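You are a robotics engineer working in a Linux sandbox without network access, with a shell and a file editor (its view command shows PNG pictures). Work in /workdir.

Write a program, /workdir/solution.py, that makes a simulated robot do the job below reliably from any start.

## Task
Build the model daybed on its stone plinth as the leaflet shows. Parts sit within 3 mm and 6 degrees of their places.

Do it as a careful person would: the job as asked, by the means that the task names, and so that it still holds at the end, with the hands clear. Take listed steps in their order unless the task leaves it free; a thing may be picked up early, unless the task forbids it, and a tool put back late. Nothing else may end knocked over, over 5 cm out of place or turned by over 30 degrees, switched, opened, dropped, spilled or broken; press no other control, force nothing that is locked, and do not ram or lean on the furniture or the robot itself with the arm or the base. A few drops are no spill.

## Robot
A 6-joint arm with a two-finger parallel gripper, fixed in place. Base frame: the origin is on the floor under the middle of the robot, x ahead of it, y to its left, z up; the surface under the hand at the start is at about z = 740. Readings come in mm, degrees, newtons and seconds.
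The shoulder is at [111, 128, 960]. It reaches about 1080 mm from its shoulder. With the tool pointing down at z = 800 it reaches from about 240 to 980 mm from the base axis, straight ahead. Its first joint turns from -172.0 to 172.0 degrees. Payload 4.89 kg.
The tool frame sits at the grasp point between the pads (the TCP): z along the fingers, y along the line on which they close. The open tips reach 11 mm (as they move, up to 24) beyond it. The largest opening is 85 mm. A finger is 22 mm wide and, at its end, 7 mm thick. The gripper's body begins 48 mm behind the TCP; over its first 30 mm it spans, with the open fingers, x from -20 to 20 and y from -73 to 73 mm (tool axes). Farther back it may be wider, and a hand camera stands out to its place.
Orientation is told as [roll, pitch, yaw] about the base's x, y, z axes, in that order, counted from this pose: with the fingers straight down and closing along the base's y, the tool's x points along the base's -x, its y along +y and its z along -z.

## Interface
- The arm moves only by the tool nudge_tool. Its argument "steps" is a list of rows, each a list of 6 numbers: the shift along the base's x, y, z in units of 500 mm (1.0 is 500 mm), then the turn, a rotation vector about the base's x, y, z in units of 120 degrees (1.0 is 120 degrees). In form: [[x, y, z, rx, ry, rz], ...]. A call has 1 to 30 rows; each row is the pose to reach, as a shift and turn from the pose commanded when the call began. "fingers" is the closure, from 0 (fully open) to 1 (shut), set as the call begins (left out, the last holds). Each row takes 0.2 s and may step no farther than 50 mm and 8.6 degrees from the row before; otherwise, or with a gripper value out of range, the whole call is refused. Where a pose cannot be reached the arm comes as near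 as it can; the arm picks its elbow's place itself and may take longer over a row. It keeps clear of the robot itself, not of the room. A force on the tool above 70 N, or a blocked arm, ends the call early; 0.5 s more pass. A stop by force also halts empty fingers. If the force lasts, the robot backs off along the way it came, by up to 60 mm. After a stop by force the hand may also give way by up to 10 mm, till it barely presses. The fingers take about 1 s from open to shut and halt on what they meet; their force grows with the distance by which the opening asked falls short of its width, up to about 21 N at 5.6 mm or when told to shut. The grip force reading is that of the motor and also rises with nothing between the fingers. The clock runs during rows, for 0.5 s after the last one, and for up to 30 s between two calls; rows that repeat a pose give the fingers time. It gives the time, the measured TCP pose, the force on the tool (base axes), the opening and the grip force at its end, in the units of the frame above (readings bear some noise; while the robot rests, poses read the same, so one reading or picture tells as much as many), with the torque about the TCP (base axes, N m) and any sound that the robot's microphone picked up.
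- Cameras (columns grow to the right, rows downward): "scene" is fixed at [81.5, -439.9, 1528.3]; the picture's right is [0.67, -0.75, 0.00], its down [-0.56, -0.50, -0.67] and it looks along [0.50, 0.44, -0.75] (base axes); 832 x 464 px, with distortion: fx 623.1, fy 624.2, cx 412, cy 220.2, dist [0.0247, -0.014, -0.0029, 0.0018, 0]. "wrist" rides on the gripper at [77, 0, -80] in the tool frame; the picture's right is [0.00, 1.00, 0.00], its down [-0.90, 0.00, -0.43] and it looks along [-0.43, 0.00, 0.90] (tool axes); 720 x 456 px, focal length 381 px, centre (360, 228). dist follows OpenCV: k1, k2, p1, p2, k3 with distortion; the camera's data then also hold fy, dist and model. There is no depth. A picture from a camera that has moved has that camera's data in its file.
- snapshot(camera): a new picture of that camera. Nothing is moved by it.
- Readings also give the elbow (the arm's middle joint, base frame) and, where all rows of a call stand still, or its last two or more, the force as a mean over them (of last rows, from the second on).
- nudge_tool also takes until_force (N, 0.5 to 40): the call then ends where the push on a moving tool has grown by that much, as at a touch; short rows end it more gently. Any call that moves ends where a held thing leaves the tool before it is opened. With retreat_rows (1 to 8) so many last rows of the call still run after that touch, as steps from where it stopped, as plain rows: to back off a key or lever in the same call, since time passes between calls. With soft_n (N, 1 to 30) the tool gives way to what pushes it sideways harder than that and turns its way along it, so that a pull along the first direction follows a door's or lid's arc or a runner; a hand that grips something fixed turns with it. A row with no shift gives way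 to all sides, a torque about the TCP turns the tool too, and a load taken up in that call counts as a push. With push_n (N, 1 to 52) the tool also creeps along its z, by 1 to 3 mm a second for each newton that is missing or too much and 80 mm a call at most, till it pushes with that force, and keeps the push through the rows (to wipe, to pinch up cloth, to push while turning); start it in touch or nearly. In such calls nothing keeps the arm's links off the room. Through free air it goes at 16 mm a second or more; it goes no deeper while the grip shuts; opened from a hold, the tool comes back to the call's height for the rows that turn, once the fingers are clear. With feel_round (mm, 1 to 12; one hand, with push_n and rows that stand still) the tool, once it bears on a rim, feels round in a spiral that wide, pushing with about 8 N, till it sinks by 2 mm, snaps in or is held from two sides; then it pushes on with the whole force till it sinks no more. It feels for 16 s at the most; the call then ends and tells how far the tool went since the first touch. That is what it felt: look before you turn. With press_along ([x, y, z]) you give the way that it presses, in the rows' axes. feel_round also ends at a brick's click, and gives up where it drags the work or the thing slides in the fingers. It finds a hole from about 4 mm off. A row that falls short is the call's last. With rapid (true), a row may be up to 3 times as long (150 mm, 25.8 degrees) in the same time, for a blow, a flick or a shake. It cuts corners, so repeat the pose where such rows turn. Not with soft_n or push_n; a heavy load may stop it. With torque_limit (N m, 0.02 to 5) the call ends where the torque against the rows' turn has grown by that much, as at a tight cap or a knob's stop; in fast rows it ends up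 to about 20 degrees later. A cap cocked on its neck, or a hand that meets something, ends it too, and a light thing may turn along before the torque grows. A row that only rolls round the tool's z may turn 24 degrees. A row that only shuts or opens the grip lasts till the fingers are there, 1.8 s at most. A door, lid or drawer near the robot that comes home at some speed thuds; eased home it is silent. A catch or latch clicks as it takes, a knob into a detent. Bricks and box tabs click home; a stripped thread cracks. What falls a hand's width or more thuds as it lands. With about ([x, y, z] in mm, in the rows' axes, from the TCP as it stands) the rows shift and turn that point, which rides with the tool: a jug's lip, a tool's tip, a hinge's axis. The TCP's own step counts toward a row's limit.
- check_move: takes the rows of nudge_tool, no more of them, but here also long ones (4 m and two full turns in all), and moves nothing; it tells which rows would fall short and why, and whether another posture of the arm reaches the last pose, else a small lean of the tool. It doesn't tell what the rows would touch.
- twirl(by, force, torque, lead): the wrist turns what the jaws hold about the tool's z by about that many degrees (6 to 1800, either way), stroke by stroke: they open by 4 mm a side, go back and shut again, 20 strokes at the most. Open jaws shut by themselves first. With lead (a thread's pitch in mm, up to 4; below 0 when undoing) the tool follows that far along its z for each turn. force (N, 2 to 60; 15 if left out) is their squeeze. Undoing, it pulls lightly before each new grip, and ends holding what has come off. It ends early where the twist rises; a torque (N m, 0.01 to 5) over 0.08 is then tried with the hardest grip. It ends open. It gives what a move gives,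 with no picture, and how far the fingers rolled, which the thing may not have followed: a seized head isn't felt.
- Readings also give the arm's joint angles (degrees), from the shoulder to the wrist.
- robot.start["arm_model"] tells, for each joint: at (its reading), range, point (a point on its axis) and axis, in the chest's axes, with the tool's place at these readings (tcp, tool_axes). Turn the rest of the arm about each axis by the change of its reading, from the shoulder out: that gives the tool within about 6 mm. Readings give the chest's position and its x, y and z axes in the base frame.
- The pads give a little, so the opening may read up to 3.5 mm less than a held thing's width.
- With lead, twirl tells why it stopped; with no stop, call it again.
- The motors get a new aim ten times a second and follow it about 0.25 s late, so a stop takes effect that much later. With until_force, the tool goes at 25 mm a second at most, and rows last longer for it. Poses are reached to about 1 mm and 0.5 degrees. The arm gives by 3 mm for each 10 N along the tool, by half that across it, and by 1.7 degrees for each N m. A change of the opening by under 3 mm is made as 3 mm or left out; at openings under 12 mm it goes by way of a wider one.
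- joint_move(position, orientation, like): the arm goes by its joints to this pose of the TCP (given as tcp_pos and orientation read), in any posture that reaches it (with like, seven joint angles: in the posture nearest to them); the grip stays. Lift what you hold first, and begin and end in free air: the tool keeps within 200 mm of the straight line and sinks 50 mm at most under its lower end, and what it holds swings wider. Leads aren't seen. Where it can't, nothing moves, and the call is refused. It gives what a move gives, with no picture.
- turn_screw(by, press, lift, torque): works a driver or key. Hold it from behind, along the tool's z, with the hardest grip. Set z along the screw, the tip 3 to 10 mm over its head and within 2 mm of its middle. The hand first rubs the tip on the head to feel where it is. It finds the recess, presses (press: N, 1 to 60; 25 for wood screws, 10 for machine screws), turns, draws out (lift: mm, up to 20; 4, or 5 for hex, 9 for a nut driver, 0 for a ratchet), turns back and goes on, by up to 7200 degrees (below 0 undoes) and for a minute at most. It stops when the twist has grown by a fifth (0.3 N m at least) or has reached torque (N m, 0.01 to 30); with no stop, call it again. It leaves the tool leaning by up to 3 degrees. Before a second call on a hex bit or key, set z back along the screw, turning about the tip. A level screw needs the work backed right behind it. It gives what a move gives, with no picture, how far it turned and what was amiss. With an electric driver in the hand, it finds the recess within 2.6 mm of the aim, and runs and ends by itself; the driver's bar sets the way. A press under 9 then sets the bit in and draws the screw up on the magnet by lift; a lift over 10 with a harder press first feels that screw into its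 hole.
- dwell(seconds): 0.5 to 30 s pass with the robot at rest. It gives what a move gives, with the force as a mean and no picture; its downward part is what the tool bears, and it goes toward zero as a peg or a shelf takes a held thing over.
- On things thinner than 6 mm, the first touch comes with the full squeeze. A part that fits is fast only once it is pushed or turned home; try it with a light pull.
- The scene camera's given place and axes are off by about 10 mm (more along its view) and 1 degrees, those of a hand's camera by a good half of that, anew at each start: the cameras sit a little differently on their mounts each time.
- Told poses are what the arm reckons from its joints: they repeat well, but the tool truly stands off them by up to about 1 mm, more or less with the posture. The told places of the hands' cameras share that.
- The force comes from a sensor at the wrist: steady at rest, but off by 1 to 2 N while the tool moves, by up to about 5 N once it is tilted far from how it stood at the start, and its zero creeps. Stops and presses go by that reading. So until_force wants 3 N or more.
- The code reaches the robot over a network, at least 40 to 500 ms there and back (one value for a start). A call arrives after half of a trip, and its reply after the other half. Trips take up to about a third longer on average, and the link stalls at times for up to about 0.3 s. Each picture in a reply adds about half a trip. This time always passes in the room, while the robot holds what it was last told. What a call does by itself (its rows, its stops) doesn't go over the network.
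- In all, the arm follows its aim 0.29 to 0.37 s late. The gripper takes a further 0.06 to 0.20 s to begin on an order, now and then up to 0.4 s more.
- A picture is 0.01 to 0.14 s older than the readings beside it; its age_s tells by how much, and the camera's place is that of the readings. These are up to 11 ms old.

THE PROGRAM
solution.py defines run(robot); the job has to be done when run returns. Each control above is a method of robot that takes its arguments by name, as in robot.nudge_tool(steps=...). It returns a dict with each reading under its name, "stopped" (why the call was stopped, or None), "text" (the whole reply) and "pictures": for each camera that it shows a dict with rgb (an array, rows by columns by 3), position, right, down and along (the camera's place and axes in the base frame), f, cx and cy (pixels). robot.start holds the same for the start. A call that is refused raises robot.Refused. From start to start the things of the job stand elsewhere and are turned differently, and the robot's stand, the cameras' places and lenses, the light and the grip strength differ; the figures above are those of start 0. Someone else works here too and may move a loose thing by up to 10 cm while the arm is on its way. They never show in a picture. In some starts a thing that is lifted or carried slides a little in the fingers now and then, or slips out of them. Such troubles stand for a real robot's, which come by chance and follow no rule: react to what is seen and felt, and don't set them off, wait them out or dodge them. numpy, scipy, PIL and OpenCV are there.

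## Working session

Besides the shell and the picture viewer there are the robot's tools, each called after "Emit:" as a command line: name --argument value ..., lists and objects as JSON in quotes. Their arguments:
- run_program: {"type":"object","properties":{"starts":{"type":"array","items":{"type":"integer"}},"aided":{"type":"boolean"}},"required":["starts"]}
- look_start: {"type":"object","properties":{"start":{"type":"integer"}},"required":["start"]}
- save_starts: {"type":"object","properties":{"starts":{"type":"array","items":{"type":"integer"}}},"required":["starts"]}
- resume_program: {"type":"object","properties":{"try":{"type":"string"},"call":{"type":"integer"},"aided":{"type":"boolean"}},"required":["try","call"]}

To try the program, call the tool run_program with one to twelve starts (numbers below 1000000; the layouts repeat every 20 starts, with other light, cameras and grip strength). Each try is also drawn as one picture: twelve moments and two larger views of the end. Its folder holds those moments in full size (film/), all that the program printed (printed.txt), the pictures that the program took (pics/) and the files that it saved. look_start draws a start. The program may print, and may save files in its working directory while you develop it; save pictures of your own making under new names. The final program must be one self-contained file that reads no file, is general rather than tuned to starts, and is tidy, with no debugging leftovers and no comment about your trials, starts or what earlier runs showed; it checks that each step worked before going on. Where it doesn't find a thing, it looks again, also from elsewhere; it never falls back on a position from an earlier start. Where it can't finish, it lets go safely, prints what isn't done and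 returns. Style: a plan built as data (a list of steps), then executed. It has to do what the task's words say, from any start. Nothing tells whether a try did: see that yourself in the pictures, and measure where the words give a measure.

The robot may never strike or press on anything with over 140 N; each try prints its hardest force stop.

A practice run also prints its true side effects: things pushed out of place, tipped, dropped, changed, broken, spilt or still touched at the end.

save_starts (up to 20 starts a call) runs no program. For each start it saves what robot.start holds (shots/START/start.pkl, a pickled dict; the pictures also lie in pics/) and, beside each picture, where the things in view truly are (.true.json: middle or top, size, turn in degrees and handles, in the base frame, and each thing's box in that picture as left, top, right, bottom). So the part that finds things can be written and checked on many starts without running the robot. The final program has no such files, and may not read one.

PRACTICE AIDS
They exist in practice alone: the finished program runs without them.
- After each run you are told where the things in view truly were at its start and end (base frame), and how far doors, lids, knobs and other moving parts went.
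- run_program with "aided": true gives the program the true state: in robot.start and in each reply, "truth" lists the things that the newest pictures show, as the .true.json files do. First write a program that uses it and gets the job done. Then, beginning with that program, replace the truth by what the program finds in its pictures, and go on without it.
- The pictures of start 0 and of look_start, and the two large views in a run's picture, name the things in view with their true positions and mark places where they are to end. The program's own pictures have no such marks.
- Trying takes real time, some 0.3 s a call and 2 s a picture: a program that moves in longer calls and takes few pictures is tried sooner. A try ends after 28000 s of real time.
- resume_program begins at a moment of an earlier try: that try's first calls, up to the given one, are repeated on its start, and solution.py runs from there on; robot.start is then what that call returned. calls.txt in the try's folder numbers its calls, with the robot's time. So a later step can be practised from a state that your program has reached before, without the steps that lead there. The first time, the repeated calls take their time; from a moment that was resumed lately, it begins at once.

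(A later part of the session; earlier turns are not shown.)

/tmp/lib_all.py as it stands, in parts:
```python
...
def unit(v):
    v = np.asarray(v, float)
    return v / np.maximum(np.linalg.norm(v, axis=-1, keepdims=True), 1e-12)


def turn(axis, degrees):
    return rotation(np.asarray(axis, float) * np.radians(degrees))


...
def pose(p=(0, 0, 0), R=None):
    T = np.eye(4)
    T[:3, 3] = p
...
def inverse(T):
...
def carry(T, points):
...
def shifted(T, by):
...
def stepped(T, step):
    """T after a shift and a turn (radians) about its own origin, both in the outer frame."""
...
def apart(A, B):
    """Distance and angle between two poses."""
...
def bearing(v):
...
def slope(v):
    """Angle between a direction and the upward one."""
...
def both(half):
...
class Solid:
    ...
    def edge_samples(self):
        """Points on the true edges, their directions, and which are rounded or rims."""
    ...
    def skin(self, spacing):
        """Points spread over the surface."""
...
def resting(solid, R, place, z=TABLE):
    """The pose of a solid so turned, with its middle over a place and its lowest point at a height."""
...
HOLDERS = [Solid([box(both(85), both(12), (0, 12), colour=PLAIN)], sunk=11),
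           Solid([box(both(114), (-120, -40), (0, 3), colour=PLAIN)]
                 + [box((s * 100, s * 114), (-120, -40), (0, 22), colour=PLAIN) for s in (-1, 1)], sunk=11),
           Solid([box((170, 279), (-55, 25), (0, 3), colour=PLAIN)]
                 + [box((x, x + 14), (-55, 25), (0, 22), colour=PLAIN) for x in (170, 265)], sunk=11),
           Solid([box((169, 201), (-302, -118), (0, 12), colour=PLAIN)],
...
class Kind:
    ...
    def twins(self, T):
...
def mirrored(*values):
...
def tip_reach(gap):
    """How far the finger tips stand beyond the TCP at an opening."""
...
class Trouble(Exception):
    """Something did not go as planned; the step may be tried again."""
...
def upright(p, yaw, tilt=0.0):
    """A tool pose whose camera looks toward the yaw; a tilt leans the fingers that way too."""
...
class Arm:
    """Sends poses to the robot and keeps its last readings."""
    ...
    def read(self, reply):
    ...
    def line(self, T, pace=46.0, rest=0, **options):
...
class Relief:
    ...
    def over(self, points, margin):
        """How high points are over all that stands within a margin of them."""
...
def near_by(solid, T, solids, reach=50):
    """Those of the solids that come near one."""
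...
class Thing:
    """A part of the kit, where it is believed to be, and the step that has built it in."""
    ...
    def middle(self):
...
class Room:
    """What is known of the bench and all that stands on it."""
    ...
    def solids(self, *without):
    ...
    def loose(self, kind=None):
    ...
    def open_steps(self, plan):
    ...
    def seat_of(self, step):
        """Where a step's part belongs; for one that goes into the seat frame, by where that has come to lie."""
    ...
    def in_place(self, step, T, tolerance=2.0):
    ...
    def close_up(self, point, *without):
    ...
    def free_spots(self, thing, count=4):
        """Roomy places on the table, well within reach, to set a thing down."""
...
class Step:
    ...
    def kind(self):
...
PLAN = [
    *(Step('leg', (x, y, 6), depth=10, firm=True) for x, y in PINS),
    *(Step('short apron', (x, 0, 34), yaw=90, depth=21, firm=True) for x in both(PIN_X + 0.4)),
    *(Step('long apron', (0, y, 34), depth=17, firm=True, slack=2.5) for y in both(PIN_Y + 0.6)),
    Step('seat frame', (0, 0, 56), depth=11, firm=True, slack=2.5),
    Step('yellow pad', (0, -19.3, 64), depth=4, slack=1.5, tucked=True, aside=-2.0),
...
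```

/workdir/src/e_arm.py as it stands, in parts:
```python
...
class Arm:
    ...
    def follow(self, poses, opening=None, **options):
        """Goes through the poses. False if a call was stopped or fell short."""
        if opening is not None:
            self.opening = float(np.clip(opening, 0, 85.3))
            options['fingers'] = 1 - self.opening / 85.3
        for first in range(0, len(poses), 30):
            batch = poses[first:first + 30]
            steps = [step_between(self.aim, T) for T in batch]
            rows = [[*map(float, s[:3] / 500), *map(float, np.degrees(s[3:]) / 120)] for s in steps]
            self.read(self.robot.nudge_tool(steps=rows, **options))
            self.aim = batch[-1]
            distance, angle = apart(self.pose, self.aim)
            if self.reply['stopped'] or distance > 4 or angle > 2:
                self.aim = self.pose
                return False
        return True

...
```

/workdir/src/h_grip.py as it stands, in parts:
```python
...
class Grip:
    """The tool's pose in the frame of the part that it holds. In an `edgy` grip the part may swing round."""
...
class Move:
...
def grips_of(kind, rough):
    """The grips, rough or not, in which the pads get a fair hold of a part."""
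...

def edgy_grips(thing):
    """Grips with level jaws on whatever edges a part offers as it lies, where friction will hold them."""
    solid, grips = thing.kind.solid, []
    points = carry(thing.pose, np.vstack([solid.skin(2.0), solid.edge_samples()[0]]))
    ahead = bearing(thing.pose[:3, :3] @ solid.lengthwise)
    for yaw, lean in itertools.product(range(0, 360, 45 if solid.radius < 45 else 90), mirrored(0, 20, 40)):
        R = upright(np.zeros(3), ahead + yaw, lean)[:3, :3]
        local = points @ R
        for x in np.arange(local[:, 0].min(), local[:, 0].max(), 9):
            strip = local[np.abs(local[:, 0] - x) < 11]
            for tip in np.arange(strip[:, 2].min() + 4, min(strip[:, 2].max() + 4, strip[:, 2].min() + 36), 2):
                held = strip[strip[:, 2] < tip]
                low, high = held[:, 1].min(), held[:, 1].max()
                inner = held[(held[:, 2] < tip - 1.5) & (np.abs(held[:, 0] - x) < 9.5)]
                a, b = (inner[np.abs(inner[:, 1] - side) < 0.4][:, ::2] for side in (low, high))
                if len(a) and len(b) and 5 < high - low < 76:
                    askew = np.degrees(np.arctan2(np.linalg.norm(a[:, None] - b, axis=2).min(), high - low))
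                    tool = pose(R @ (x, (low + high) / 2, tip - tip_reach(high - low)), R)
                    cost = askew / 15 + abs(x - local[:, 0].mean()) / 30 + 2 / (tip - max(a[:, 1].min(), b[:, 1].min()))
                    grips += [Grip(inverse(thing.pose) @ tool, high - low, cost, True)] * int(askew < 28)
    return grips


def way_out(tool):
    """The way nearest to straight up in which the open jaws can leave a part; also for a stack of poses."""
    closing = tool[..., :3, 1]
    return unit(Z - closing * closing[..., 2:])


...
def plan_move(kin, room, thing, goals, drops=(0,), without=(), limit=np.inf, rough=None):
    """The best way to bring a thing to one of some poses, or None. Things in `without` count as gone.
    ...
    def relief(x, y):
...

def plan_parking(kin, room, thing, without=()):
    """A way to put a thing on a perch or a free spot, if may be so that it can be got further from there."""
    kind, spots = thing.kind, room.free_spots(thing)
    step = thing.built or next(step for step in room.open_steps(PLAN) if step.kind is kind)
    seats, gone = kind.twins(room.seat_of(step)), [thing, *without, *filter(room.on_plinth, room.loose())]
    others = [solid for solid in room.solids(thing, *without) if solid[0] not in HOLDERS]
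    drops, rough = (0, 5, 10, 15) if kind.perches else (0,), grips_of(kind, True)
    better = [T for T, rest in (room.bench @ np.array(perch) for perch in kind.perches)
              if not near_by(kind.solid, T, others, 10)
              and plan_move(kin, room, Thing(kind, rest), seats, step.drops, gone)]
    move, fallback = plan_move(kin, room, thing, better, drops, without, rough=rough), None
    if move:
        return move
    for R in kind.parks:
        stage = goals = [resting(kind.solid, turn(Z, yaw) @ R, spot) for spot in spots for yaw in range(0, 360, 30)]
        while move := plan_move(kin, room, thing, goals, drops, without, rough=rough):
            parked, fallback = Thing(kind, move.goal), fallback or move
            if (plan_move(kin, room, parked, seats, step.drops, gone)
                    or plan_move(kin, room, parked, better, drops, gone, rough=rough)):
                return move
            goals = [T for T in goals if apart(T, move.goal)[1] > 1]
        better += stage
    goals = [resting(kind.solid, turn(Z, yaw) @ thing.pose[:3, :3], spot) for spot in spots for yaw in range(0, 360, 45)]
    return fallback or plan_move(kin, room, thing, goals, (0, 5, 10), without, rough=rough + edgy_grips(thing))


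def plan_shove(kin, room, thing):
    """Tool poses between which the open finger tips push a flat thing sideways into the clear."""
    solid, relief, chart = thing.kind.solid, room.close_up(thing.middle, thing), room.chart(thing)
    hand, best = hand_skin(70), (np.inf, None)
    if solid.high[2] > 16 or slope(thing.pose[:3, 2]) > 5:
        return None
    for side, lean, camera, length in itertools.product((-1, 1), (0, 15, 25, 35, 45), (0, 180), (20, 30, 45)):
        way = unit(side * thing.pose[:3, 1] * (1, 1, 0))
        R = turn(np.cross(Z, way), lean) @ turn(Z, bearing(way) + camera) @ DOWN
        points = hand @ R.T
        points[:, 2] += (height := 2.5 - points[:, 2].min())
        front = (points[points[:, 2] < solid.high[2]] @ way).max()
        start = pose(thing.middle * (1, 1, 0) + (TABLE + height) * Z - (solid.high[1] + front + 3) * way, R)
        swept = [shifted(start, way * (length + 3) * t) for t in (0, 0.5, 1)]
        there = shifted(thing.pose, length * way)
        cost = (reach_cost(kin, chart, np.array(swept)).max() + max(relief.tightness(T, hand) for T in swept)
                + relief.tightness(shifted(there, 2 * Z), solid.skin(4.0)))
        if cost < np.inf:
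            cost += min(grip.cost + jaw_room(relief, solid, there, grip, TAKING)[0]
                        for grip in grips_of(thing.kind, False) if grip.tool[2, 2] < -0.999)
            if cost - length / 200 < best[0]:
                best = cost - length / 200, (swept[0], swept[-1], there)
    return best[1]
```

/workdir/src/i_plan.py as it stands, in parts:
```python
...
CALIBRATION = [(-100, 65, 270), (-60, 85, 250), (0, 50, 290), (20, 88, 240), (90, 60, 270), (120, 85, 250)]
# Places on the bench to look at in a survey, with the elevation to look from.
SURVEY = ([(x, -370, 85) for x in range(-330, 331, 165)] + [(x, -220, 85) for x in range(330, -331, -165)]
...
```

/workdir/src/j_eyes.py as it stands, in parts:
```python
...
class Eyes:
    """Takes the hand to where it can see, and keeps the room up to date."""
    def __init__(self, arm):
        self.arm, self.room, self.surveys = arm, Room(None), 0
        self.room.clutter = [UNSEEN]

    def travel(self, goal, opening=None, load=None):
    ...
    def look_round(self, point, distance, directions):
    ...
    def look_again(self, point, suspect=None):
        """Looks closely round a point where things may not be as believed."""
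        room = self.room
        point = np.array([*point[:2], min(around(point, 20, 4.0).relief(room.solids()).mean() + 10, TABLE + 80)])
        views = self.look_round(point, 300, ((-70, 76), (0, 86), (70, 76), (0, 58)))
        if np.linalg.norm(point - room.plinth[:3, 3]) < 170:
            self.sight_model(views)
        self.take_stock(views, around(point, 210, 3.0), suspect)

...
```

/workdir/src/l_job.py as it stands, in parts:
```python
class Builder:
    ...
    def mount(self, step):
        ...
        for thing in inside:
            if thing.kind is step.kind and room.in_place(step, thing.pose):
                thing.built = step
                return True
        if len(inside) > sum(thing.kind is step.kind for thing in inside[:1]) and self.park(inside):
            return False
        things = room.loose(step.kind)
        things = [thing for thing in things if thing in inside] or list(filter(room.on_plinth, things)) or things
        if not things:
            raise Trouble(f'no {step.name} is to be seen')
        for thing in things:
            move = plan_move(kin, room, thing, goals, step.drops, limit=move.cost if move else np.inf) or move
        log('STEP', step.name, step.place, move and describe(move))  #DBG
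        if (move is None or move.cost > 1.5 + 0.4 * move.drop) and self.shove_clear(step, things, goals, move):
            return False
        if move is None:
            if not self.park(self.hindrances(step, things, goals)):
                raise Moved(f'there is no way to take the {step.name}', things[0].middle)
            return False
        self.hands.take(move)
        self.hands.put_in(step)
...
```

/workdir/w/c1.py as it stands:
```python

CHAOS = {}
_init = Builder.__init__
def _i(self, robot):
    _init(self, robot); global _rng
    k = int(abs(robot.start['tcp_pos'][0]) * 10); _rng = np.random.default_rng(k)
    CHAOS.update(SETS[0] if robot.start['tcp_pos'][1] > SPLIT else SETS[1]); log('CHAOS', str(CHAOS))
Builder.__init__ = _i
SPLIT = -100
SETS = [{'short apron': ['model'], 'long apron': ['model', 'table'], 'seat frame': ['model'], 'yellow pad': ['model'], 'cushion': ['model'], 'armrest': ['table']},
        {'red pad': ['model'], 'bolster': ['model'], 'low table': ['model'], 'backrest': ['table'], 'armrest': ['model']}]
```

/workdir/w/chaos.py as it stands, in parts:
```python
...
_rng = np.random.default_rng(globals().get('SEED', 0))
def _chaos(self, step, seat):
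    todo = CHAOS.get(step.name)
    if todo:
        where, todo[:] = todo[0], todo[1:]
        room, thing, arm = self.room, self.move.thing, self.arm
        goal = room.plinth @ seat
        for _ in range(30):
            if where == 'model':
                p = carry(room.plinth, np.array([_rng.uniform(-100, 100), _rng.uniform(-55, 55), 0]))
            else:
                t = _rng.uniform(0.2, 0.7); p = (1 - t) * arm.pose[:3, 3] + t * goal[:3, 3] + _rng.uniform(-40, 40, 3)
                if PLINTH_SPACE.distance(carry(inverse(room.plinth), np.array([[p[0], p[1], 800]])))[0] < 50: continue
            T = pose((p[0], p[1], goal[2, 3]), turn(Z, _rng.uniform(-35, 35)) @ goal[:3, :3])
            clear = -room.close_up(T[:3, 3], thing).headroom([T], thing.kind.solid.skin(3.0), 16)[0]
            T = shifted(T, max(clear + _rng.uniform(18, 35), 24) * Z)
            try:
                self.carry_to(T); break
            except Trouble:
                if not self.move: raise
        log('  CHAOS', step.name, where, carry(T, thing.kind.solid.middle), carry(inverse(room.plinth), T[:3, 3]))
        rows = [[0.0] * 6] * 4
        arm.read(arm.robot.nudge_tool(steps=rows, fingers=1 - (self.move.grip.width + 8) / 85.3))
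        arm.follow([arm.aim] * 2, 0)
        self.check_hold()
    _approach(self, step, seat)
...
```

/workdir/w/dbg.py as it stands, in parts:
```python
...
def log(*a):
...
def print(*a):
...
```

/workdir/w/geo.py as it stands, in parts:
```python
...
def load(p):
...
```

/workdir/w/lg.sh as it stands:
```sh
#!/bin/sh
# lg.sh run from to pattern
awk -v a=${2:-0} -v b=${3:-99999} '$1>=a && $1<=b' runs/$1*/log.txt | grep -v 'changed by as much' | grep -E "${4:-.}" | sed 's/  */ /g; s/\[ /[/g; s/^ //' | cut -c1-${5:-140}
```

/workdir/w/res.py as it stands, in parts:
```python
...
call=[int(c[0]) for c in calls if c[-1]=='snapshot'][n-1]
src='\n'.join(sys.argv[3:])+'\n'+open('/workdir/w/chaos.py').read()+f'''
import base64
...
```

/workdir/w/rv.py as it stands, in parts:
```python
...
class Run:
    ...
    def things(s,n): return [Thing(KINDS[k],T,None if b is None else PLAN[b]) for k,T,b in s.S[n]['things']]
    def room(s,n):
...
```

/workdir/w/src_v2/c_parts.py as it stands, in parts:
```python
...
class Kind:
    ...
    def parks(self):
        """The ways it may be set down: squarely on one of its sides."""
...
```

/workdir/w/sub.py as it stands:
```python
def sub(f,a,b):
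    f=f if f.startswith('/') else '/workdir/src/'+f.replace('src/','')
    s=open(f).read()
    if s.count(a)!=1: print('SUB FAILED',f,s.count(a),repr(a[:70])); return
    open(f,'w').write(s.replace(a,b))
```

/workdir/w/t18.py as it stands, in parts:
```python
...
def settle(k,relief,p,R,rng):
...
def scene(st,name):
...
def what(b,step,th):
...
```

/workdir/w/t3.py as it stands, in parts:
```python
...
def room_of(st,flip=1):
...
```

```bash
cd /workdir && cat > /tmp/e.py <<'E'
exec(open('/workdir/w/sub.py').read())
s=open('/workdir/src/h_grip.py').read()
a=s.index('def edgy_grips'); b=s.index('def way_out')
s=s[:a]+'''def edgy_grips(thing, relief):
    """Grips on whatever edges a part offers as it lies, where friction will hold them."""
    solid, grips = thing.kind.solid, []
    points = carry(thing.pose, np.vstack([solid.skin(2.0), solid.edge_samples()[0]]))
    yaws = bearing(thing.pose[:3, :3] @ solid.lengthwise) + np.arange(0, 360, 45 if solid.radius < 45 else 90)
    for yaw, lean, roll in itertools.product(yaws, mirrored(0, 20, 40), mirrored(0, 10, 20, 35)):
        R = upright(np.zeros(3), yaw, lean)[:3, :3] @ turn(X, roll)
        local = points @ R
        for x in np.arange(local[:, 0].min(), local[:, 0].max(), 9):
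            strip = local[np.abs(local[:, 0] - x) < 11]
            for tip in strip[:, 2].min() + np.arange(4, min(np.ptp(strip[:, 2]) + 4, 36), 1.5):
                held = strip[strip[:, 2] < tip]
                low, high = held[:, 1].min(), held[:, 1].max()
                tips = np.array([(x + dx, y, tip) for dx in both(11) for y in (low - 7, low, high, high + 7)])
                if relief.over(tips @ R.T, 0).min() < 1 or high - low > 76:
                    break
                inner = held[(held[:, 2] < tip - 1.5) & (np.abs(held[:, 0] - x) < 9.5)]
                a, b = (inner[np.abs(inner[:, 1] - side) < 0.4][:, ::2] for side in (low, high))
                if len(a) and len(b) and high - low > 5:
                    askew = np.degrees(np.arctan2(np.linalg.norm(a[:, None] - b, axis=2).min(), high - low))
                    tool = pose(R @ (x, (low + high) / 2, tip - tip_reach(high - low)), R)
                    bite = tip - max(a[:, 1].min(), b[:, 1].min())
                    cost = askew / 15 + abs(x - local[:, 0].mean()) / 30 + 2 / bite
                    grips += [Grip(inverse(thing.pose) @ tool, high - low, cost, True)] * int(askew < 28)
    return grips


'''+s[b:]
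s=s.replace("""    goals = [resting(kind.solid, turn(Z, yaw) @ thing.pose[:3, :3], spot) for spot in spots for yaw in range(0, 360, 45)]
    return fallback or plan_move(kin, room, thing, goals, (0, 5, 10), without, rough=rough + edgy_grips(thing))
""","""    if fallback:
        return fallback
    rough = rough + edgy_grips(thing, room.close_up(thing.middle, thing, *without))
    return plan_move(kin, room, thing, laid(thing.pose[:3, :3]), (0, 5, 10), without, rough=rough)
""").replace("""        stage = goals = [resting(kind.solid, turn(Z, yaw) @ R, spot) for spot in spots for yaw in range(0, 360, 30)]
""","""        stage = goals = laid(R)
""").replace("""    if move:
        return move
    for R in kind.parks:""","""    if move:
        return move

    def laid(R):
        return [resting(kind.solid, turn(Z, yaw) @ R, spot) for spot in spots for yaw in range(0, 360, 30)]

    for R in kind.parks:""")
open('/workdir/src/h_grip.py','w').write(s)
E
python3 /tmp/e.py; time python3 w/t22.py 020_start21 169 backrest
```

```text
thing [  4.6 -18.8  12.7] [[-1.0, -0.0, 0.0], [-0.01, 0.5, -0.87], [-0.0, -0.87, -0.5]]
park 2.9 w68 tip[-76, 2, 11] tilt 10/10 gaps 85/80 drop 0 120 [-243. -276.   26.]
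park 5.4 w35 tip[-25, -2, 28] tilt 30/30 gaps 42/47 drop 0 60 [ 142. -100.   10.]
move 3.1 w8 tip[-45, 0, 29] tilt 40/0 gaps 26/20 drop 0.0
real	0m12.764s
user	0m18.190s
sys	0m0.437s
```

```bash
cd /workdir && cat > w/t23.py <<'E'
# t23.py MODE layouts N kinds...: drop near the start / on the way / on the model; is there a chain of plans?
exec(open('/workdir/w/t18.py').read().split("if __name__")[0].split('\n',1)[1])
def chain(b,step,th):
    room,kin,k=b.room,b.arm.kin,th.kind; out=''
    for i in range(5):
        c,m=what(b,step,th)
        if c in 'M-H': return out+c
        out+='e' if m.grip.edgy else 'p'
        th.pose=m.goal
        for T,rest in (room.bench@np.array(p) for p in k.perches):
            if np.allclose(T,m.goal): th.pose=rest; break
        else:
            if m.grip.edgy or not any(np.allclose(m.goal[2,:3],R[2],atol=1e-3) for R in k.parks): th.pose=settle(k,room.close_up(th.middle,th),th.middle,m.goal[:3,:3],rng)
    return out+'-'
mode=sys.argv[1]; N=int(sys.argv[3])
for st in map(int,sys.argv[2].split(',')):
  for name in sys.argv[4:]:
    rng=np.random.default_rng(5+st); out=[]; t0=time.time()
    src=[t for t in room_of(st)[0].things if t.kind.name==name]
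    if not src: continue
    for i in range(N):
        room,kin,k,step,b=scene(st,name); s=src[i%len(src)]
        if mode=='lift': p=s.middle+rng.normal(size=3)*18; yaw=bearing(s.pose[:3,0])+rng.normal()*10
        elif mode=='way': t=rng.uniform(0.1,0.7); p=s.middle*(1-t)+t*room.plinth[:3,3]+rng.normal(size=3)*25; yaw=rng.uniform(0,360)
        else: p=carry(room.plinth,np.array([rng.uniform(-110,110),rng.uniform(-55,55),0])); yaw=rng.uniform(0,360)
        R=turn(Z,yaw)@turn(Y if name=='leg' else X,rng.normal()*(60 if k.rail or 'apron' in name or name=='leg' else 15))
        th=Thing(k,settle(k,room.close_up(p),p,R,rng)); room.things.append(th); P=th.pose
        c=chain(b,step,th); out.append(c)
        if c[-1]=='-':
            F=room.plinth if mode=='model' else room.bench; L=inverse(F)@P
            print('   ',c,carry(L,k.solid.middle).round(),'yaw',round(bearing(L[:3,0])),'up',P[2,:3].round(2))
    print(st,name,' '.join(out),round(time.time()-t0),'s',flush=True)
E
(OMP_NUM_THREADS=1 timeout 560 python3 w/t23.py lift 1,0 8 backrest armrest > /tmp/o1.txt 2>&1 &  OMP_NUM_THREADS=1 timeout 560 python3 w/t23.py lift 1,0 8 "long apron" "short apron" leg > /tmp/o2.txt 2>&1; wait); cat /tmp/o1.txt /tmp/o2.txt
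```

```text
Traceback (most recent call last):
  File "/workdir/w/t23.py", line 2, in <module>
    exec(open('/workdir/w/t18.py').read().split("if __name__")[0].split('\n',1)[1])
    ~~~~^^^^^^^^^^^^^^^^^^^^^^^^^^^^^^^^^^^^^^^^^^^^^^^^^^^^^^^^^^^^^^^^^^^^^^^^^^^
  File "<string>", line 1
    exec(open('/workdir/w/t3.py').read().split("
                                               ^
SyntaxError: unterminated string literal (detected at line 1)
Traceback (most recent call last):
  File "/workdir/w/t23.py", line 2, in <module>
    exec(open('/workdir/w/t18.py').read().split("if __name__")[0].split('\n',1)[1])
    ~~~~^^^^^^^^^^^^^^^^^^^^^^^^^^^^^^^^^^^^^^^^^^^^^^^^^^^^^^^^^^^^^^^^^^^^^^^^^^^
  File "<string>", line 1
    exec(open('/workdir/w/t3.py').read().split("
                                               ^
SyntaxError: unterminated string literal (detected at line 1)
```

```bash
cd /workdir && sed -i '2s/.*/exec(open("\/workdir\/w\/t18.py").read().split("\\nif __name__")[0])/' w/t23.py; (OMP_NUM_THREADS=1 timeout 560 python3 w/t23.py lift 1,0 8 backrest armrest > /tmp/o1.txt 2>&1 &  OMP_NUM_THREADS=1 timeout 560 python3 w/t23.py lift 1,0 8 "long apron" "short apron" leg > /tmp/o2.txt 2>&1; wait); cat /tmp/o1.txt /tmp/o2.txt
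```

```text
1 backrest epM pM epM pM pM pM pM epM 35 s
1 armrest pM pM pM pM pM pM pM pM 28 s
0 backrest pM pM pM pM pM pM pM pM 10 s
0 armrest pM pM pM pM pM pM pM pM 16 s
1 long apron pM M pM pM pM pM M eepM 16 s
1 short apron M M pM pppM M pM M pppM 30 s
1 leg pM M ppM pM pM pM ppM pM 13 s
    ppppp- [  39. -128.   14.] yaw -12 up [-0.01 -0.   -1.  ]
0 long apron eeepM pM pM M ppppp- M pM epM 39 s
0 short apron pM pM pM pM pM pM M pppM 13 s
0 leg pM pM ppM ppM pM pM M pM 8 s
```

```bash
cd /workdir && cat > w/t24.py <<'E'
exec(open("/workdir/w/t18.py").read().split("\nif __name__")[0])
st=int(sys.argv[1]); name=sys.argv[2]
for roll in map(int,sys.argv[3:]):
 for yaw in (0,60,120):
  room,kin,k,step,b=scene(st,name)
  th=Thing(k,resting(k.solid,room.bench[:3,:3]@turn(Z,yaw)@turn(X,roll),carry(room.bench,np.array([-200,-250,0])))); room.things.append(th); out=[]
  for i in range(5):
    c,m=what(b,step,th)
    if c in 'M-H': out.append(c); break
    out.append(f"{c} {m.cost:.1f} w{m.grip.width:.0f} ->{slope(m.goal[:3,2]):.0f}{'e'*m.grip.edgy}")
    th.pose=m.goal
    for T,rest in (room.bench@np.array(p) for p in k.perches):
        if np.allclose(T,m.goal): th.pose=rest; out[-1]+=' perch'; break
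  print(roll,yaw,out)
E
python3 w/t24.py 0 "long apron" 180 121 71; grep -n "long apron" src/c_parts.py
```

```text
180 0 ['P 0.4 w6 ->180e', 'P 12.3 w18 ->121', 'P 11.7 w24 ->121', 'P 11.7 w24 ->121', 'P 11.7 w24 ->121']
180 60 ['P 0.4 w6 ->180e', 'P 12.3 w18 ->121', 'P 11.7 w24 ->121', 'P 11.7 w24 ->121', 'P 11.7 w24 ->121']
180 120 ['P 0.4 w6 ->180e', 'P 12.3 w18 ->121', 'P 0.7 w25 ->121e', 'P 11.7 w24 ->121', 'P 11.7 w24 ->121']
121 0 ['P 0.9 w25 ->121e', 'P 12.3 w24 ->121', 'P 12.3 w24 ->121', 'P 12.3 w24 ->121', 'P 12.3 w24 ->121']
121 60 ['P 1.4 w25 ->121e', 'P 11.7 w24 ->121', 'P 11.7 w24 ->121', 'P 11.7 w24 ->121', 'P 11.7 w24 ->121']
121 120 ['P 1.4 w25 ->121e', 'P 11.7 w24 ->121', 'P 11.7 w24 ->121', 'P 11.7 w24 ->121', 'P 11.7 w24 ->121']
71 0 ['P 3.5 w24 ->50 perch', 'M']
71 60 ['P 2.1 w6 ->71e', 'P 2.9 w24 ->50 perch', 'M']
71 120 ['P 2.2 w6 ->71e', 'P 2.9 w24 ->50 perch', 'M']
74:          'long apron': [pose((0, y, 5)) for y in (-55, -105)]}
166:    Kind('long apron', LONG_APRON, 2, 2, rolled(0, 71, 180),
```

```bash
cd /workdir && (OMP_NUM_THREADS=1 timeout 570 python3 w/t23.py model 0 10 backrest armrest "low table" bolster > /tmp/o1.txt 2>&1 &  OMP_NUM_THREADS=1 timeout 570 python3 w/t23.py model 0 10 "long apron" "short apron" leg "red pad" > /tmp/o2.txt 2>&1; wait); cat /tmp/o1.txt /tmp/o2.txt
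```

```text
    peeee- [124. -42.  39.] yaw -98 up [-0.   -0.01 -1.  ]
0 backrest pM M M M epM peeee- M epM pM pM 56 s
    epppp- [-74. -68.  34.] yaw 2 up [ 0.   -0.01 -1.  ]
0 armrest pM ppM ppM pM epppp- pM pM M pM pM 43 s
    eeeee- [-22. -85.   7.] yaw 0 up [ 0.  0. -1.]
0 bolster M M eeeee- M M M M M M M 13 s
0 long apron M pM pM M M M pM pM M pM 11 s
0 short apron pM pM pM M M pM pM pM pM pM 22 s
0 leg pM pM pM pM pM epM pM pM pM pM 13 s
    eeeee- [-21. -79.  27.] yaw -3 up [-0.09  0.99  0.04]
0 red pad M M eeeee- M M M M M M M 34 s
```

```bash
cd /workdir && cat > /tmp/e.py <<'E'
exec(open('/workdir/w/sub.py').read())
s=open('/workdir/src/h_grip.py').read()
a=s.index('def plan_parking'); b=s.index('def plan_shove')
s=s[:a]+'''def laid(kind, R, spots):
    return [resting(kind.solid, turn(Z, yaw) @ R, spot) for spot in spots for yaw in range(0, 360, 30)]


def plan_parking(kin, room, thing, without=()):
    """A way to put a thing on a perch or a free spot, if may be so that it can be got further from there."""
    kind, spots = thing.kind, room.free_spots(thing)
    step = thing.built or next(step for step in room.open_steps(PLAN) if step.kind is kind)
    seats, gone = kind.twins(room.seat_of(step)), [thing, *without, *filter(room.on_plinth, room.loose())]
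    others = [solid for solid in room.solids(thing, *without) if solid[0] not in HOLDERS]
    drops, rough = (0, 5, 10, 15) if kind.perches else (0,), grips_of(kind, True)
    better = [T for T, rest in (room.bench @ np.array(perch) for perch in kind.perches)
              if not near_by(kind.solid, T, others, 10)
              and plan_move(kin, room, Thing(kind, rest), seats, step.drops, gone)]
    move, fallback = plan_move(kin, room, thing, better, drops, without, rough=rough), None
    if move:
        return move
    for R in kind.parks:
        stage = goals = laid(kind, R, spots)
        while move := plan_move(kin, room, thing, goals, drops, without, rough=rough):
            parked, fallback = Thing(kind, move.goal), fallback or move
            if (plan_move(kin, room, parked, seats, step.drops, gone)
                    or plan_move(kin, room, parked, better, drops, gone, rough=rough)):
                return move
            goals = [T for T in goals if apart(T, move.goal)[1] > 1]
        better += stage
    return fallback or plan_rescue(kin, room, thing, spots, without)


def plan_rescue(kin, room, thing, spots, without):
    """A way to take a thing anyhow and lay it on a free spot, tipped so that it falls toward its best side."""
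    kind, R = thing.kind, thing.pose[:3, :3]
    grips = grips_of(kind, True) + edgy_grips(thing, room.close_up(thing.middle, thing, *without))
    best = max((kind.parks[0][2] * (s, s, 1) for s in (-1, 1)), key=lambda up: up @ R[2])
    axis = unit(np.cross(best, R[2]) + 0.02 * kind.solid.lengthwise)
    wrong = np.degrees(np.arccos(np.clip(best @ R[2], -1, 1)))
    for angle in sorted({min(wrong, most) for most in (100, 58, 35, 0)}, reverse=True):
        if move := plan_move(kin, room, thing, laid(kind, R @ turn(axis, angle), spots[:2]), (0, 5, 10), without,
                             rough=grips):
            return move
    return None


'''+s[b:]
open('/workdir/src/h_grip.py','w').write(s)
E
python3 /tmp/e.py; (OMP_NUM_THREADS=1 timeout 570 python3 w/t23.py model 0 6 backrest armrest bolster "red pad" > /tmp/o1.txt 2>&1 &  OMP_NUM_THREADS=1 timeout 570 python3 w/t23.py way 1,7 6 backrest armrest "low table" bolster "long apron" "seat frame" "red pad" > /tmp/o2.txt 2>&1; wait); cat /tmp/o1.txt /tmp/o2.txt
```

```text
0 backrest pM M M M epM epM 20 s
0 armrest pM ppM ppM pM epM epM 31 s
0 bolster M M eeeM M M M 9 s
0 red pad M M eM M M M 10 s
1 backrest epM pM pM pM pM pM 26 s
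1 armrest pM pM pM pM pM pM 19 s
1 bolster M pM M M M M 5 s
1 long apron pM pM M M pepM pM 19 s
1 seat frame M M M M M M 5 s
1 red pad M M M M eM M 11 s
7 backrest pM pM M M pM M 8 s
    - [ 141. -252.   14.] yaw 100 up [ 0.09 -0.8   0.59]
7 armrest pM pM pM pM - pM 21 s
7 bolster M pM M M M M 3 s
7 long apron M pM pM M pM pM 9 s
7 seat frame M M M M M M 4 s
7 red pad M M M M M M 4 s
```

```bash
cd /workdir && cat > /tmp/e.py <<'E'
exec(open('/workdir/w/sub.py').read())
sub('j_eyes.py',"""        views = self.look_round(point, 300, ((-70, 76), (0, 86), (70, 76), (0, 58)))
""","""        views = self.look_round(point, 300, next(self.directions))
""")
sub('j_eyes.py',"""        self.arm, self.room, self.surveys = arm, Room(None), 0
""","""        self.arm, self.room, self.surveys = arm, Room(None), 0
        self.directions = itertools.cycle(CLOSE_LOOKS)
""")
sub('i_plan.py',"""# Places on the bench to look at""","""# Sets of close looks at a point, used in turn: turn from its bearing, elevation.
CLOSE_LOOKS = [((-70, 76), (0, 86), (70, 76), (0, 58)), ((-100, 70), (-35, 60), (35, 86), (95, 66)),
               ((-60, 62), (-20, 86), (40, 60), (110, 76))]
# Places on the bench to look at""")
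sub('l_job.py',"""        if not things:
            raise Trouble(f'no {step.name} is to be seen')
""","""        if not things:
            raise Trouble(f'no {step.name} is to be seen')
        if not step.depth and room.in_place(step, things[0].pose, 6):
            goals = [shifted(goal, (goal - things[0].pose)[:3, 3] * (0.5, 0.5, 0)) for goal in goals]
""")
E
python3 /tmp/e.py; cat >> w/dbg.py <<'E'
_TRUTH = []
_ainit = Arm.__init__
def _ai(self, robot):
    class Spy:
        def __getattr__(s, name): return getattr(robot, name)
        def snapshot(s, **k):
            r = robot.snapshot(**k); t = r.get('truth')
            if t: _TRUTH.append(t['things'] if isinstance(t, dict) else t)
            return r
    _ainit(self, Spy())
Arm.__init__ = _ai
_stock = Eyes.take_stock
def _ts(self, views, grid, suspect=None):
    t0 = time.process_time(); _stock(self, views, grid, suspect)
    if time.process_time() - t0 > 15: log('  slow stock', time.process_time() - t0)
    seen = {tuple(t['centre']): t for L in _TRUTH[-len(views):] for t in L if 'centre' in t and 'plinth' not in t['name']}
    for c, t in seen.items():
        mine = [th for th in self.room.things if th.kind.name.split()[-1] in t['name'] and (th.kind.name.split()[0] in t['name'] or 'table' in t['name'])]
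        th = min(mine, key=lambda th: np.linalg.norm(th.middle - c), default=None)
        if th is None or np.linalg.norm(th.middle - c) > 3 or abs(slope(th.pose[:3, 2]) - t['tilt']) > 8:
            log('  TRUTH', t['name'], np.array(c), t['yaw'], 'tilt', t['tilt'], 'mine', th and (th.middle.round(), round(slope(th.pose[:3, 2]))))
Eyes.take_stock = _ts
E
python3 - <<'E'
s=open('/workdir/w/chaos.py').read()
s=s.replace("""        for _ in range(30):
""","""        for _ in range(30):
            if where == 'lift':
                arm.line(stepped(arm.aim, np.r_[_rng.normal(size=2) * 5, _rng.uniform(-10, 15), np.radians(_rng.normal(size=3) * (2, 2, 4))])); T = arm.pose @ self.hold; break
""")
open('/workdir/w/chaos.py','w').write(s)
s=open('/workdir/w/c1.py').read()
s=s[:s.index('SETS = ')]+"""SETS = [{'long apron': ['lift'], 'cushion': ['model'], 'backrest': ['lift', 'table'], 'armrest': ['lift', 'model']},
        {'leg': ['lift'], 'short apron': ['table'], 'long apron': ['table'], 'low table': ['table'], 'backrest': ['model'], 'armrest': ['table', 'lift']}]
"""
s=s.replace("CHAOS.update(SETS[0] if robot.start['tcp_pos'][1] > SPLIT else SETS[1])","CHAOS.update({a: list(b) for a, b in SETS[k % len(SETS)].items()})")
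open('/workdir/w/c1.py','w').write(s)
E
python3 -c "
import pickle
for i in range(20): print(i,int(abs(pickle.load(open(f'/workdir/shots/{i}/start.pkl','rb'))['tcp_pos'][0])*10)%2,end=' | ')"; ./build.sh w/dbg.py w/c1.py w/chaos.py
```

```text
0 0 | 1 0 | 2 0 | 3 1 | 4 1 | 5 1 | 6 1 | 7 1 | 8 0 | 9 1 | 10 1 | 11 1 | 12 0 | 13 0 | 14 1 | 15 0 | 16 1 | 17 0 | 18 1 | 19 1 | 
```

Emit:
run_program --starts '[12,5]' --aided true

```text
start 12: the program ran to its end; ended at 1259 s after 755 calls; force stops 0; side effects: none; picture: runs/021_start12/film.png
truly, at the start (base frame, mm): stone plinth middle [646.0, 180.0, 748.0], turned -91.0 degrees; model leg middle [771.0, -88.0, 770.0], turned 142.0 degrees; model leg middle [518.0, 201.0, 770.0], turned 101.0 degrees; model leg middle [857.0, 40.0, 770.0], turned -105.0 degrees; model leg middle [801.0, -208.0, 770.0], turned 168.0 degrees; short apron middle [958.0, -109.0, 751.0], turned 95.0 degrees; long apron middle [750.0, 183.0, 756.0], turned -90.0 degrees; short apron middle [865.0, -42.0, 761.0], turned -90.0 degrees; long apron middle [800.0, 183.0, 756.0], turned -90.0 degrees; seat frame middle [661.0, 404.0, 746.0], turned -1.0 degrees; yellow model pad middle [741.0, 526.0, 746.0], turned 176.0 degrees; red model pad middle [437.0, 469.0, 746.0], turned -40.0 degrees; model backrest middle [855.0, 183.0, 764.0], turned -90.0 degrees; model armrest middle [605.0, -66.0, 760.0], turned 0.0 degrees; model armrest middle [605.0, -112.0, 760.0], turned 0.0 degrees; model bolster middle [440.0, -128.0, 747.0], turned 176.0 degrees
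truly, at the end (base frame, mm): stone plinth middle [646.0, 180.0, 748.0], turned -91.0 degrees; model leg middle [599.0, 76.0, 776.0], turned -91.0 degrees; model leg middle [602.0, 284.0, 776.0], turned 179.0 degrees; model leg middle [689.0, 75.0, 776.0], turned -91.0 degrees; short apron middle [644.0, 75.0, 785.0], turned 179.0 degrees; long apron middle [691.0, 179.0, 785.0], turned 89.0 degrees; long apron middle [601.0, 180.0, 785.0], turned 89.0 degrees; seat frame middle [646.0, 180.0, 802.0], turned -91.0 degrees; yellow model pad middle [627.0, 180.0, 810.0], turned 89.0 degrees; red model pad middle [665.0, 179.0, 810.0], turned -91.0 degrees; model backrest middle [694.0, 179.0, 820.0], turned -91.0 degrees; model armrest middle [643.0, 286.0, 816.0], turned -1.0 degrees; model armrest middle [639.0, 74.0, 816.0], turned -1.0 degrees; model bolster middle [645.0, 94.0, 823.0], turned -91.0 degrees; model cushion middle [648.0, 231.0, 823.0], turned -91.0 degrees; model bolster middle [648.0, 266.0, 823.0], turned 89.0 degrees
Trying again: the long apron is not in the fingers
Trying again: the bolster is not in the fingers
Trying again: the cushion is not in the fingers
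Trying again: the cushion is not in the fingers
Trying again: the backrest is not in the fingers
Trying again: the backrest is not in the fingers
Trying again: the backrest is not in the fingers
Trying again: the backrest is not in the fingers
Trying again: the armrest is not in the fingers
Trying again: the armrest is not in the fingers

start 5: the program crashed; ended at 319 s after 158 calls; force stops 0; side effects: db short0 is still touched; picture: runs/021_start5/film.png
truly, at the start (base frame, mm): stone plinth middle [681.0, -12.0, 748.0], turned -90.0 degrees; model leg middle [580.0, -94.0, 770.0], turned 111.0 degrees; model leg middle [740.0, -400.0, 770.0], turned 18.0 degrees; model leg middle [426.0, -62.0, 770.0], turned 172.0 degrees; model leg middle [547.0, -46.0, 770.0], turned 126.0 degrees; short apron middle [647.0, -201.0, 763.0], turned -35.0 degrees; long apron middle [800.0, -17.0, 756.0], turned -90.0 degrees; short apron middle [931.0, -387.0, 751.0], turned -98.0 degrees; long apron middle [850.0, -17.0, 756.0], turned -90.0 degrees; seat frame middle [655.0, 211.0, 746.0], turned 2.0 degrees; yellow model pad middle [887.0, 263.0, 746.0], turned 165.0 degrees; red model pad middle [660.0, 355.0, 746.0], turned 19.0 degrees; model backrest middle [905.0, -17.0, 764.0], turned -90.0 degrees; model armrest middle [655.0, -266.0, 760.0], turned 0.0 degrees; model armrest middle [655.0, -312.0, 760.0], turned 0.0 degrees; model bolster middle [512.0, -136.0, 747.0], turned -151.0 degrees
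truly, at the end (base frame, mm): stone plinth middle [681.0, -12.0, 748.0], turned -90.0 degrees; model leg middle [636.0, 91.0, 776.0], turned -90.0 degrees; model leg middle [637.0, -117.0, 776.0], turned -180.0 degrees; model leg middle [727.0, -116.0, 776.0], turned -180.0 degrees; short apron middle [647.0, -201.0, 823.0], turned -35.0 degrees; long apron middle [800.0, -17.0, 756.0], turned -90.0 degrees; short apron middle [931.0, -387.0, 751.0], turned -98.0 degrees; long apron middle [850.0, -17.0, 756.0], turned -90.0 degrees; seat frame middle [655.0, 211.0, 746.0], turned 2.0 degrees; yellow model pad middle [887.0, 263.0, 746.0], turned 165.0 degrees; red model pad middle [660.0, 355.0, 746.0], turned 19.0 degrees; model backrest middle [905.0, -17.0, 764.0], turned -90.0 degrees; model armrest middle [655.0, -266.0, 760.0], turned 0.0 degrees; model armrest middle [655.0, -312.0, 760.0], turned 0.0 degrees; model bolster middle [512.0, -136.0, 747.0], turned -151.0 degrees; model cushion middle [681.0, -368.0, 747.0], turned -114.0 degrees
Trying again: the leg is not in the fingers
Trying again: the hand was stopped on its way down
Traceback (most recent call last):
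  File "solution.py", line 2372, in run
    _B.append(Builder(robot)); _B[0].build(); log('END cpu', time.process_time())
                               ~~~~~~~~~~~^^
  File "solution.py", line 2328, in build
    if not any(self.advance() for _ in range(len(PLAN) + TRIES)):
           ~~~^^^^^^^^^^^^^^^^^^^^^^^^^^^^^^^^^^^^^^^^^^^^^^^^^^
  File "solution.py", line 2328, in <genexpr>
    if not any(self.advance() for _ in range(len(PLAN) + TRIES)):
               ~~~~~~~~~~~~^^
  File "solution.py", line 2319, in advance
    self.persist(self.mount, steps[0])
    ~~~~~~~~~~~~^^^^^^^^^^^^^^^^^^^^^^
  File "solution.py", line 2207, in persist
    if act(*arguments) is not False:
       ~~~^^^^^^^^^^^^
  File "solution.py", line 2259, in mount
    self.hands.put_in(step)
    ~~~~~~~~~~~~~~~~~^^^^^^
  File "solution.py", line 2155, in put_in
    self.approach(step, seat)
    ~~~~~~~~~~~~~^^^^^^^^^^^^
  File "solution.py", line 2431, in _chaos
    log('  CHAOS', step.name, where, carry(T, thing.kind.solid.middle), carry(inverse(room.plinth), T[:3, 3]))
                                           ^
UnboundLocalError: cannot access local variable 'T' where it is not associated with a value
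```

```bash
cd /workdir && sed -i "s/        for _ in range(30):/        for _i in range(60):/; s/\[0\] < 50: continue/[0] < 50 and _i < 30: continue/" w/chaos.py; w/lg.sh 021_start12 95 9999 'CHAOS|None|stopped|park|shove|set down|!|combed|found|TRUTH|missing \[.+\]|END|slow' 135; echo; w/lg.sh 021_start5 0 9999 'CHAOS|None|PRINT|stopped|park|!|TRUTH' 200
```

```text
290.3 #065 CHAOS long apron lift [753.78 187.46 815.01] [-9.44 106.75 63.58]
293.7 #065 !lost long apron [753.78 187.56 815.01] goal [601.52 180.35 774.43] gap 0.00
306.7 #069 found long apron [758.06 187.66 756.45] 92 tilt 0 0.93
506.3 #106 !stopped stopped in row 13: the held thing left the tool; the commanded pose is now the measured one
506.3 #106 !travel [-12.54 -23.7 -2.83 0. 0. -0.13] [0.5 0. 0.5] t: 506.3
506.3 #106 !lost bolster [631.79 69.59 844.54] goal [644.39 93.2 816.12] gap 0.00
520.7 #110 found bolster [609.96 29.28 747.25] 175 tilt 0 0.90
520.7 #110 STEP bolster (86 0 76) None
520.7 #110 park bolster from [610. 29. 747.] cost 5.1 w70 tip[0, -6, 9] tilt 30/30 gaps 85/82 drop 0
545.9 #113 set down 4.12 [0.5 0.9 3.2]
621.7 #129 CHAOS cushion model [665.95 166.17 872.99] [12.58 19.82 125.95]
625.2 #129 !lost cushion [666.14 166.85 872.94] goal [647.46 229.16 816.39] gap 0.00
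642.3 #133 combed cushion [670.01 167.94 845.63] -159 tilt 3 0.84
682.4 #140 !stopped stopped in row 15: the held thing left the tool; the commanded pose is now the measured one
682.4 #140 !travel [46.21 -40.36 41.11 0. 0. -0.28] [0.7 -1.2 0.1] t: 682.4
682.4 #140 !lost cushion [691.28 88.88 887.99] goal [644.99 129.24 816.24] gap 0.00
699.0 #144 found cushion [719.13 62.05 761.17] 111 tilt 0 0.75
738.4 #151 CHAOS backrest lift [865.19 180.69 827.91] [-7.82 220.11 65.11]
741.7 #151 !lost backrest [865.31 180.58 828.11] goal [693.14 177.75 798.34] gap 0.00
754.2 #155 found backrest [877.52 179.77 751.54] -91 tilt 60 0.85
754.2 #155 STEP backrest (0 47 58) None
754.2 #155 park backrest from [878. 180. 752.] cost 8.0 w21 tip[-2, -3, 34] tilt 0/30 gaps 33/27 drop 10
769.3 #156 !stopped stopped in row 4: the held thing left the tool; the commanded pose is now the measured one
769.3 #156 !lost backrest [877.18 180.05 782.78] goal [528.99 455.36 744.02] gap 0.00
786.0 #160 found backrest [883.91 179.84 749.86] -91 tilt 66 0.84
786.0 #160 STEP backrest (0 47 58) None
786.0 #160 park backrest from [884. 180. 750.] cost 12.9 w17 tip[-98, 1, 32] tilt 22/39 gaps 29/23 drop 10
808.1 #163 set down 7.94 [-0.4 0.3 3.7]
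823.0 #167 STEP backrest (0 47 58) None
823.0 #167 park backrest from [507. 467. 744.] cost 2.0 w35 tip[0, -2, 28] tilt 0/30 gaps 53/47 drop 0
834.6 #169 !stopped stopped in row 9: the held thing left the tool; the commanded pose is now the measured one
834.6 #169 !travel [-237.89 516.12 70.84 -0.28 -0.61 1.82] [0.2 0.1 0.9] t: 834.6
834.6 #169 !lost backrest [626.55 379.58 884.79] goal [859.84 -124.21 750.72] gap 0.00
849.7 #173 found backrest [585.4 422.99 744. ] -57 tilt 90 0.96
849.7 #173 STEP backrest (0 47 58) None
849.7 #173 park backrest from [585. 423. 744.] cost 2.0 w35 tip[0, -2, 28] tilt 0/30 gaps 53/47 drop 0
870.5 #176 set down 0.19 [-1.2 0.5 3.2]
900.2 #182 CHAOS backrest table [762.85 -6.37 844.84] [182.36 121.49 82.01]
903.8 #182 !lost backrest [762.8 -6.64 844.99] goal [693.14 177.75 798.34] gap 0.00
916.3 #186 found backrest [741.59 -6.24 757.31] 101 tilt 92 0.89
916.3 #186 STEP backrest (0 47 58) None
916.3 #186 park backrest from [742. -6. 757.] cost 2.2 w35 tip[0, -2, 28] tilt 4/31 gaps 53/47 drop 0
939.4 #189 set down -0.33 [-1.4 -1.2 3.5]
1002.0 #202 CHAOS armrest lift [604.58 -70.33 832.67] [252.39 -36.11 73.84]
1005.1 #202 !lost armrest [604.38 -70.32 832.47] goal [644.63 286.39 799.11] gap 0.00
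1019.7 #206 found armrest [599.67 -64.23 756.43] 13 tilt 90 0.96
1019.7 #206 TRUTH model leg [602. 284. 776.] 179.00 tilt 0 mine ([605. 286. 777.] 0)
1033.7 #208 CHAOS armrest model [596.25 271.96 881.27] [-90.16 -52.97 122.44]
1037.0 #208 !lost armrest [596.67 272.22 881.02] goal [644.63 286.39 799.11] gap 0.00
1050.8 #212 found armrest [483.79 270.84 744. ] 155 tilt 90 0.94
1050.8 #212 STEP armrest (-106 -5 58) None
1050.8 #212 park armrest from [600. -64. 756.] cost 2.4 w26 tip[33, -2, 23] tilt 0/30 gaps 44/38 drop 0
1083.8 #215 set down -0.49 [-0.9 0.2 3.2]
1133.7 #225 STEP armrest (106 -5 58) None
1133.7 #225 park armrest from [484. 271. 744.] cost 2.9 w26 tip[33, -1, 23] tilt 10/31 gaps 44/38 drop 0
1162.0 #228 set down -0.09 [1.2 -0.4 0.8]
1259.3 #251 END cpu 176.86

0.0 #000 CHAOS {'leg': ['lift'], 'short apron': ['table'], 'long apron': ['table'], 'low table': ['table'], 'backrest': ['model'], 'armrest': ['table', 'lift']}
130.4 #030 CHAOS leg lift [552.19 -51.84 825.99] [37.54 -129.34 55.93]
134.3 #030 !lost leg [552.2 -51.95 825.9 ] goal [635.55 91.54 745.6 ] gap 0.00
136.0 #030 PRINT Trying again: the leg is not in the fingers
286.3 #054 PRINT Trying again: the hand was stopped on its way down
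```

```bash
cd /workdir && w/lg.sh 021_start5 262 320 '.' 170; grep -B1 -A3 "28[0-9]\.[0-9]" runs/021_start5/calls.txt | head -12 | cut -c1-200
```

```text
264.6 #050 took short 0.38 error [0.38 -0.28 0.38] gap 17.90 force [-0.74 1.16 1.84]
266.3 #051 held [-0. 0.01 0.08 0. -0.13 -0. ] 0.83 0.86 0.86
270.8 #052 held [0. 0.01 -0.01 0. 0.1 -0. ] 0.52 0.53 0.52
270.8 #052 model [0.17 0.41 -0.11] 0.10 0.97
270.8 #052 miss [0.19 0.74 0.19]
273.3 #053 held [0. 0.01 0.03 0. 0.2 -0. ] 0.63 0.61 0.60
273.3 #053 model [-0.01 0.04 0.07] 0.02 0.99
273.3 #053 miss [0.46 0.49 0.08]
275.8 #054 held [0. 0.01 0. 0. 0.15 -0. ] 0.63 0.62 0.63
275.8 #054 model [0.04 0.04 0.1 ] 0.00 0.98
275.8 #054 miss [0.42 0.36 0.56]
278.9 #054 in short 2.26 force [-2. 2. 8.4] at [0.4 -0.46 0.44 -0. -0.23 -0.02]
286.3 #054 PRINT Trying again: the hand was stopped on its way down
302.4 #058 model [-0.09 -0.34 -0.05] 0.07 0.92
302.4 #058 check long apron [799.74 -17.17 756. ] [0.47 0.23 -0.99 0. -0. -0.03] 0.87
302.4 #058 check long apron [849.53 -17.25 756. ] [0.83 0.25 -1.13 0. -0. -0.1 ] 0.93
302.4 #058 check backrest [905.81 -17.34 764.5 ] [0.09 0.35 -1.96 0. -0. -0.01] 0.98
302.4 #058 check short apron [646.7 -201.92 762.24] [-0.36 0.57 -0.06 0. 0. 0.01] 1.00
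302.4 #058 check armrest [654.45 -312.05 760. ] [-0.1 -1.22 -2.19 0. 0. 0.02] 0.96
302.4 #058 check armrest [654.44 -266.28 760. ] [-0.05 -0.9 -2.33 -0. 0. 0.25] 0.97
302.4 #058 check cushion [784.03 -308.34 746.65] [0.54 -0.81 -2.37 -0. -0. -0.4 ] 0.73
302.4 #058 missing []
302.4 #058 STEP short apron (-104.40 0 34) from [646. -201. 762.] cost 0.1 w18 tip[0, 0, 9] tilt 0/0 gaps 36/30 drop 0.0
310.3 #059 confirm [0.62 0.09 0.02] 0.11 0.92
316.4 #059 took short 0.30 error [0.27 -0.39 0.4 ] gap 17.90 force [-0.39 0.53 1.08]
318.1 #060 held [0. 0.01 0.36 0. -0.56 0. ] 0.83 0.83 0.85
139 278.9 s nudge_tool
140 281.3 s nudge_tool
141 282.8 s nudge_tool
142 285.0 s nudge_tool
143 286.3 s nudge_tool
144 291.4 s nudge_tool
145 291.6 s snapshot
146 294.9 s nudge_tool
```

```bash
cd /workdir && cat > solution.py <<'E'
def run(robot):
    print(robot.start['text'][:700])
E
cat > /tmp/e.py <<'E'
exec(open('/workdir/w/sub.py').read())
sub('e_arm.py',"""                self.aim = self.pose
                return False
""","""                if 'until_force' not in options: log('  !short', distance, angle, self.reply['text'][-200:])  #DBG
                self.aim = self.pose
                return False
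""")
E
python3 /tmp/e.py
```

```text
(no output)
```

Emit:
resume_program --try "021_start5" --call 143

```text
start 5: the program ran to its end; ended at 286 s after 0 calls; force stops 0; side effects: none; picture: runs/022_start5/film.png
truly, at the start (base frame, mm): stone plinth middle [681.0, -12.0, 748.0], turned -90.0 degrees; model leg middle [580.0, -94.0, 770.0], turned 111.0 degrees; model leg middle [740.0, -400.0, 770.0], turned 18.0 degrees; model leg middle [426.0, -62.0, 770.0], turned 172.0 degrees; model leg middle [547.0, -46.0, 770.0], turned 126.0 degrees; short apron middle [647.0, -201.0, 763.0], turned -35.0 degrees; long apron middle [800.0, -17.0, 756.0], turned -90.0 degrees; short apron middle [931.0, -387.0, 751.0], turned -98.0 degrees; long apron middle [850.0, -17.0, 756.0], turned -90.0 degrees; seat frame middle [655.0, 211.0, 746.0], turned 2.0 degrees; yellow model pad middle [887.0, 263.0, 746.0], turned 165.0 degrees; red model pad middle [660.0, 355.0, 746.0], turned 19.0 degrees; model backrest middle [905.0, -17.0, 764.0], turned -90.0 degrees; model armrest middle [655.0, -266.0, 760.0], turned 0.0 degrees; model armrest middle [655.0, -312.0, 760.0], turned 0.0 degrees; model bolster middle [512.0, -136.0, 747.0], turned -151.0 degrees
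truly, at the end (base frame, mm): stone plinth middle [681.0, -12.0, 748.0], turned -90.0 degrees; model leg middle [637.0, -117.0, 776.0], turned -180.0 degrees; model leg middle [726.0, 92.0, 776.0], turned -90.0 degrees; model leg middle [727.0, -116.0, 776.0], turned -180.0 degrees; short apron middle [647.0, -201.0, 763.0], turned -35.0 degrees; long apron middle [800.0, -17.0, 756.0], turned -90.0 degrees; short apron middle [931.0, -387.0, 751.0], turned -98.0 degrees; long apron middle [850.0, -17.0, 756.0], turned -90.0 degrees; seat frame middle [655.0, 211.0, 746.0], turned 2.0 degrees; yellow model pad middle [887.0, 263.0, 746.0], turned 165.0 degrees; model backrest middle [905.0, -17.0, 764.0], turned -90.0 degrees; model armrest middle [655.0, -266.0, 760.0], turned 0.0 degrees; model armrest middle [655.0, -312.0, 760.0], turned 0.0 degrees; model bolster middle [512.0, -136.0, 747.0], turned -151.0 degrees; model cushion middle [681.0, -368.0, 747.0], turned -114.0 degrees; model bolster middle [601.0, -398.0, 747.0], turned -67.0 degrees
t: 286.3
tcp_pos: [722.4, -115.8, 836.0]
orientation: [0.1, 0.4, 0.2]
force: [-0.4, 1.1, 0.6]
wrist_torque: [-0.14, -0.04, 0.04]
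finger_gap: 0.0
gripper_force: 30.8
joint angles: [-21.4, 34.9, 0.0, 91.0, 125.5, 90.1, -21.6]
elbow: [288.8, -82.0, 1309.0]
joints allow a turn about the tool's z of: [190.0, -150.0]
chest position: [-0.0, 0.1, 959.7]
chest axes: [[1.0, 0.0, 0.0], [0.0, 1.0, 0.0], [0.0, 0.0, 1.0]]
```

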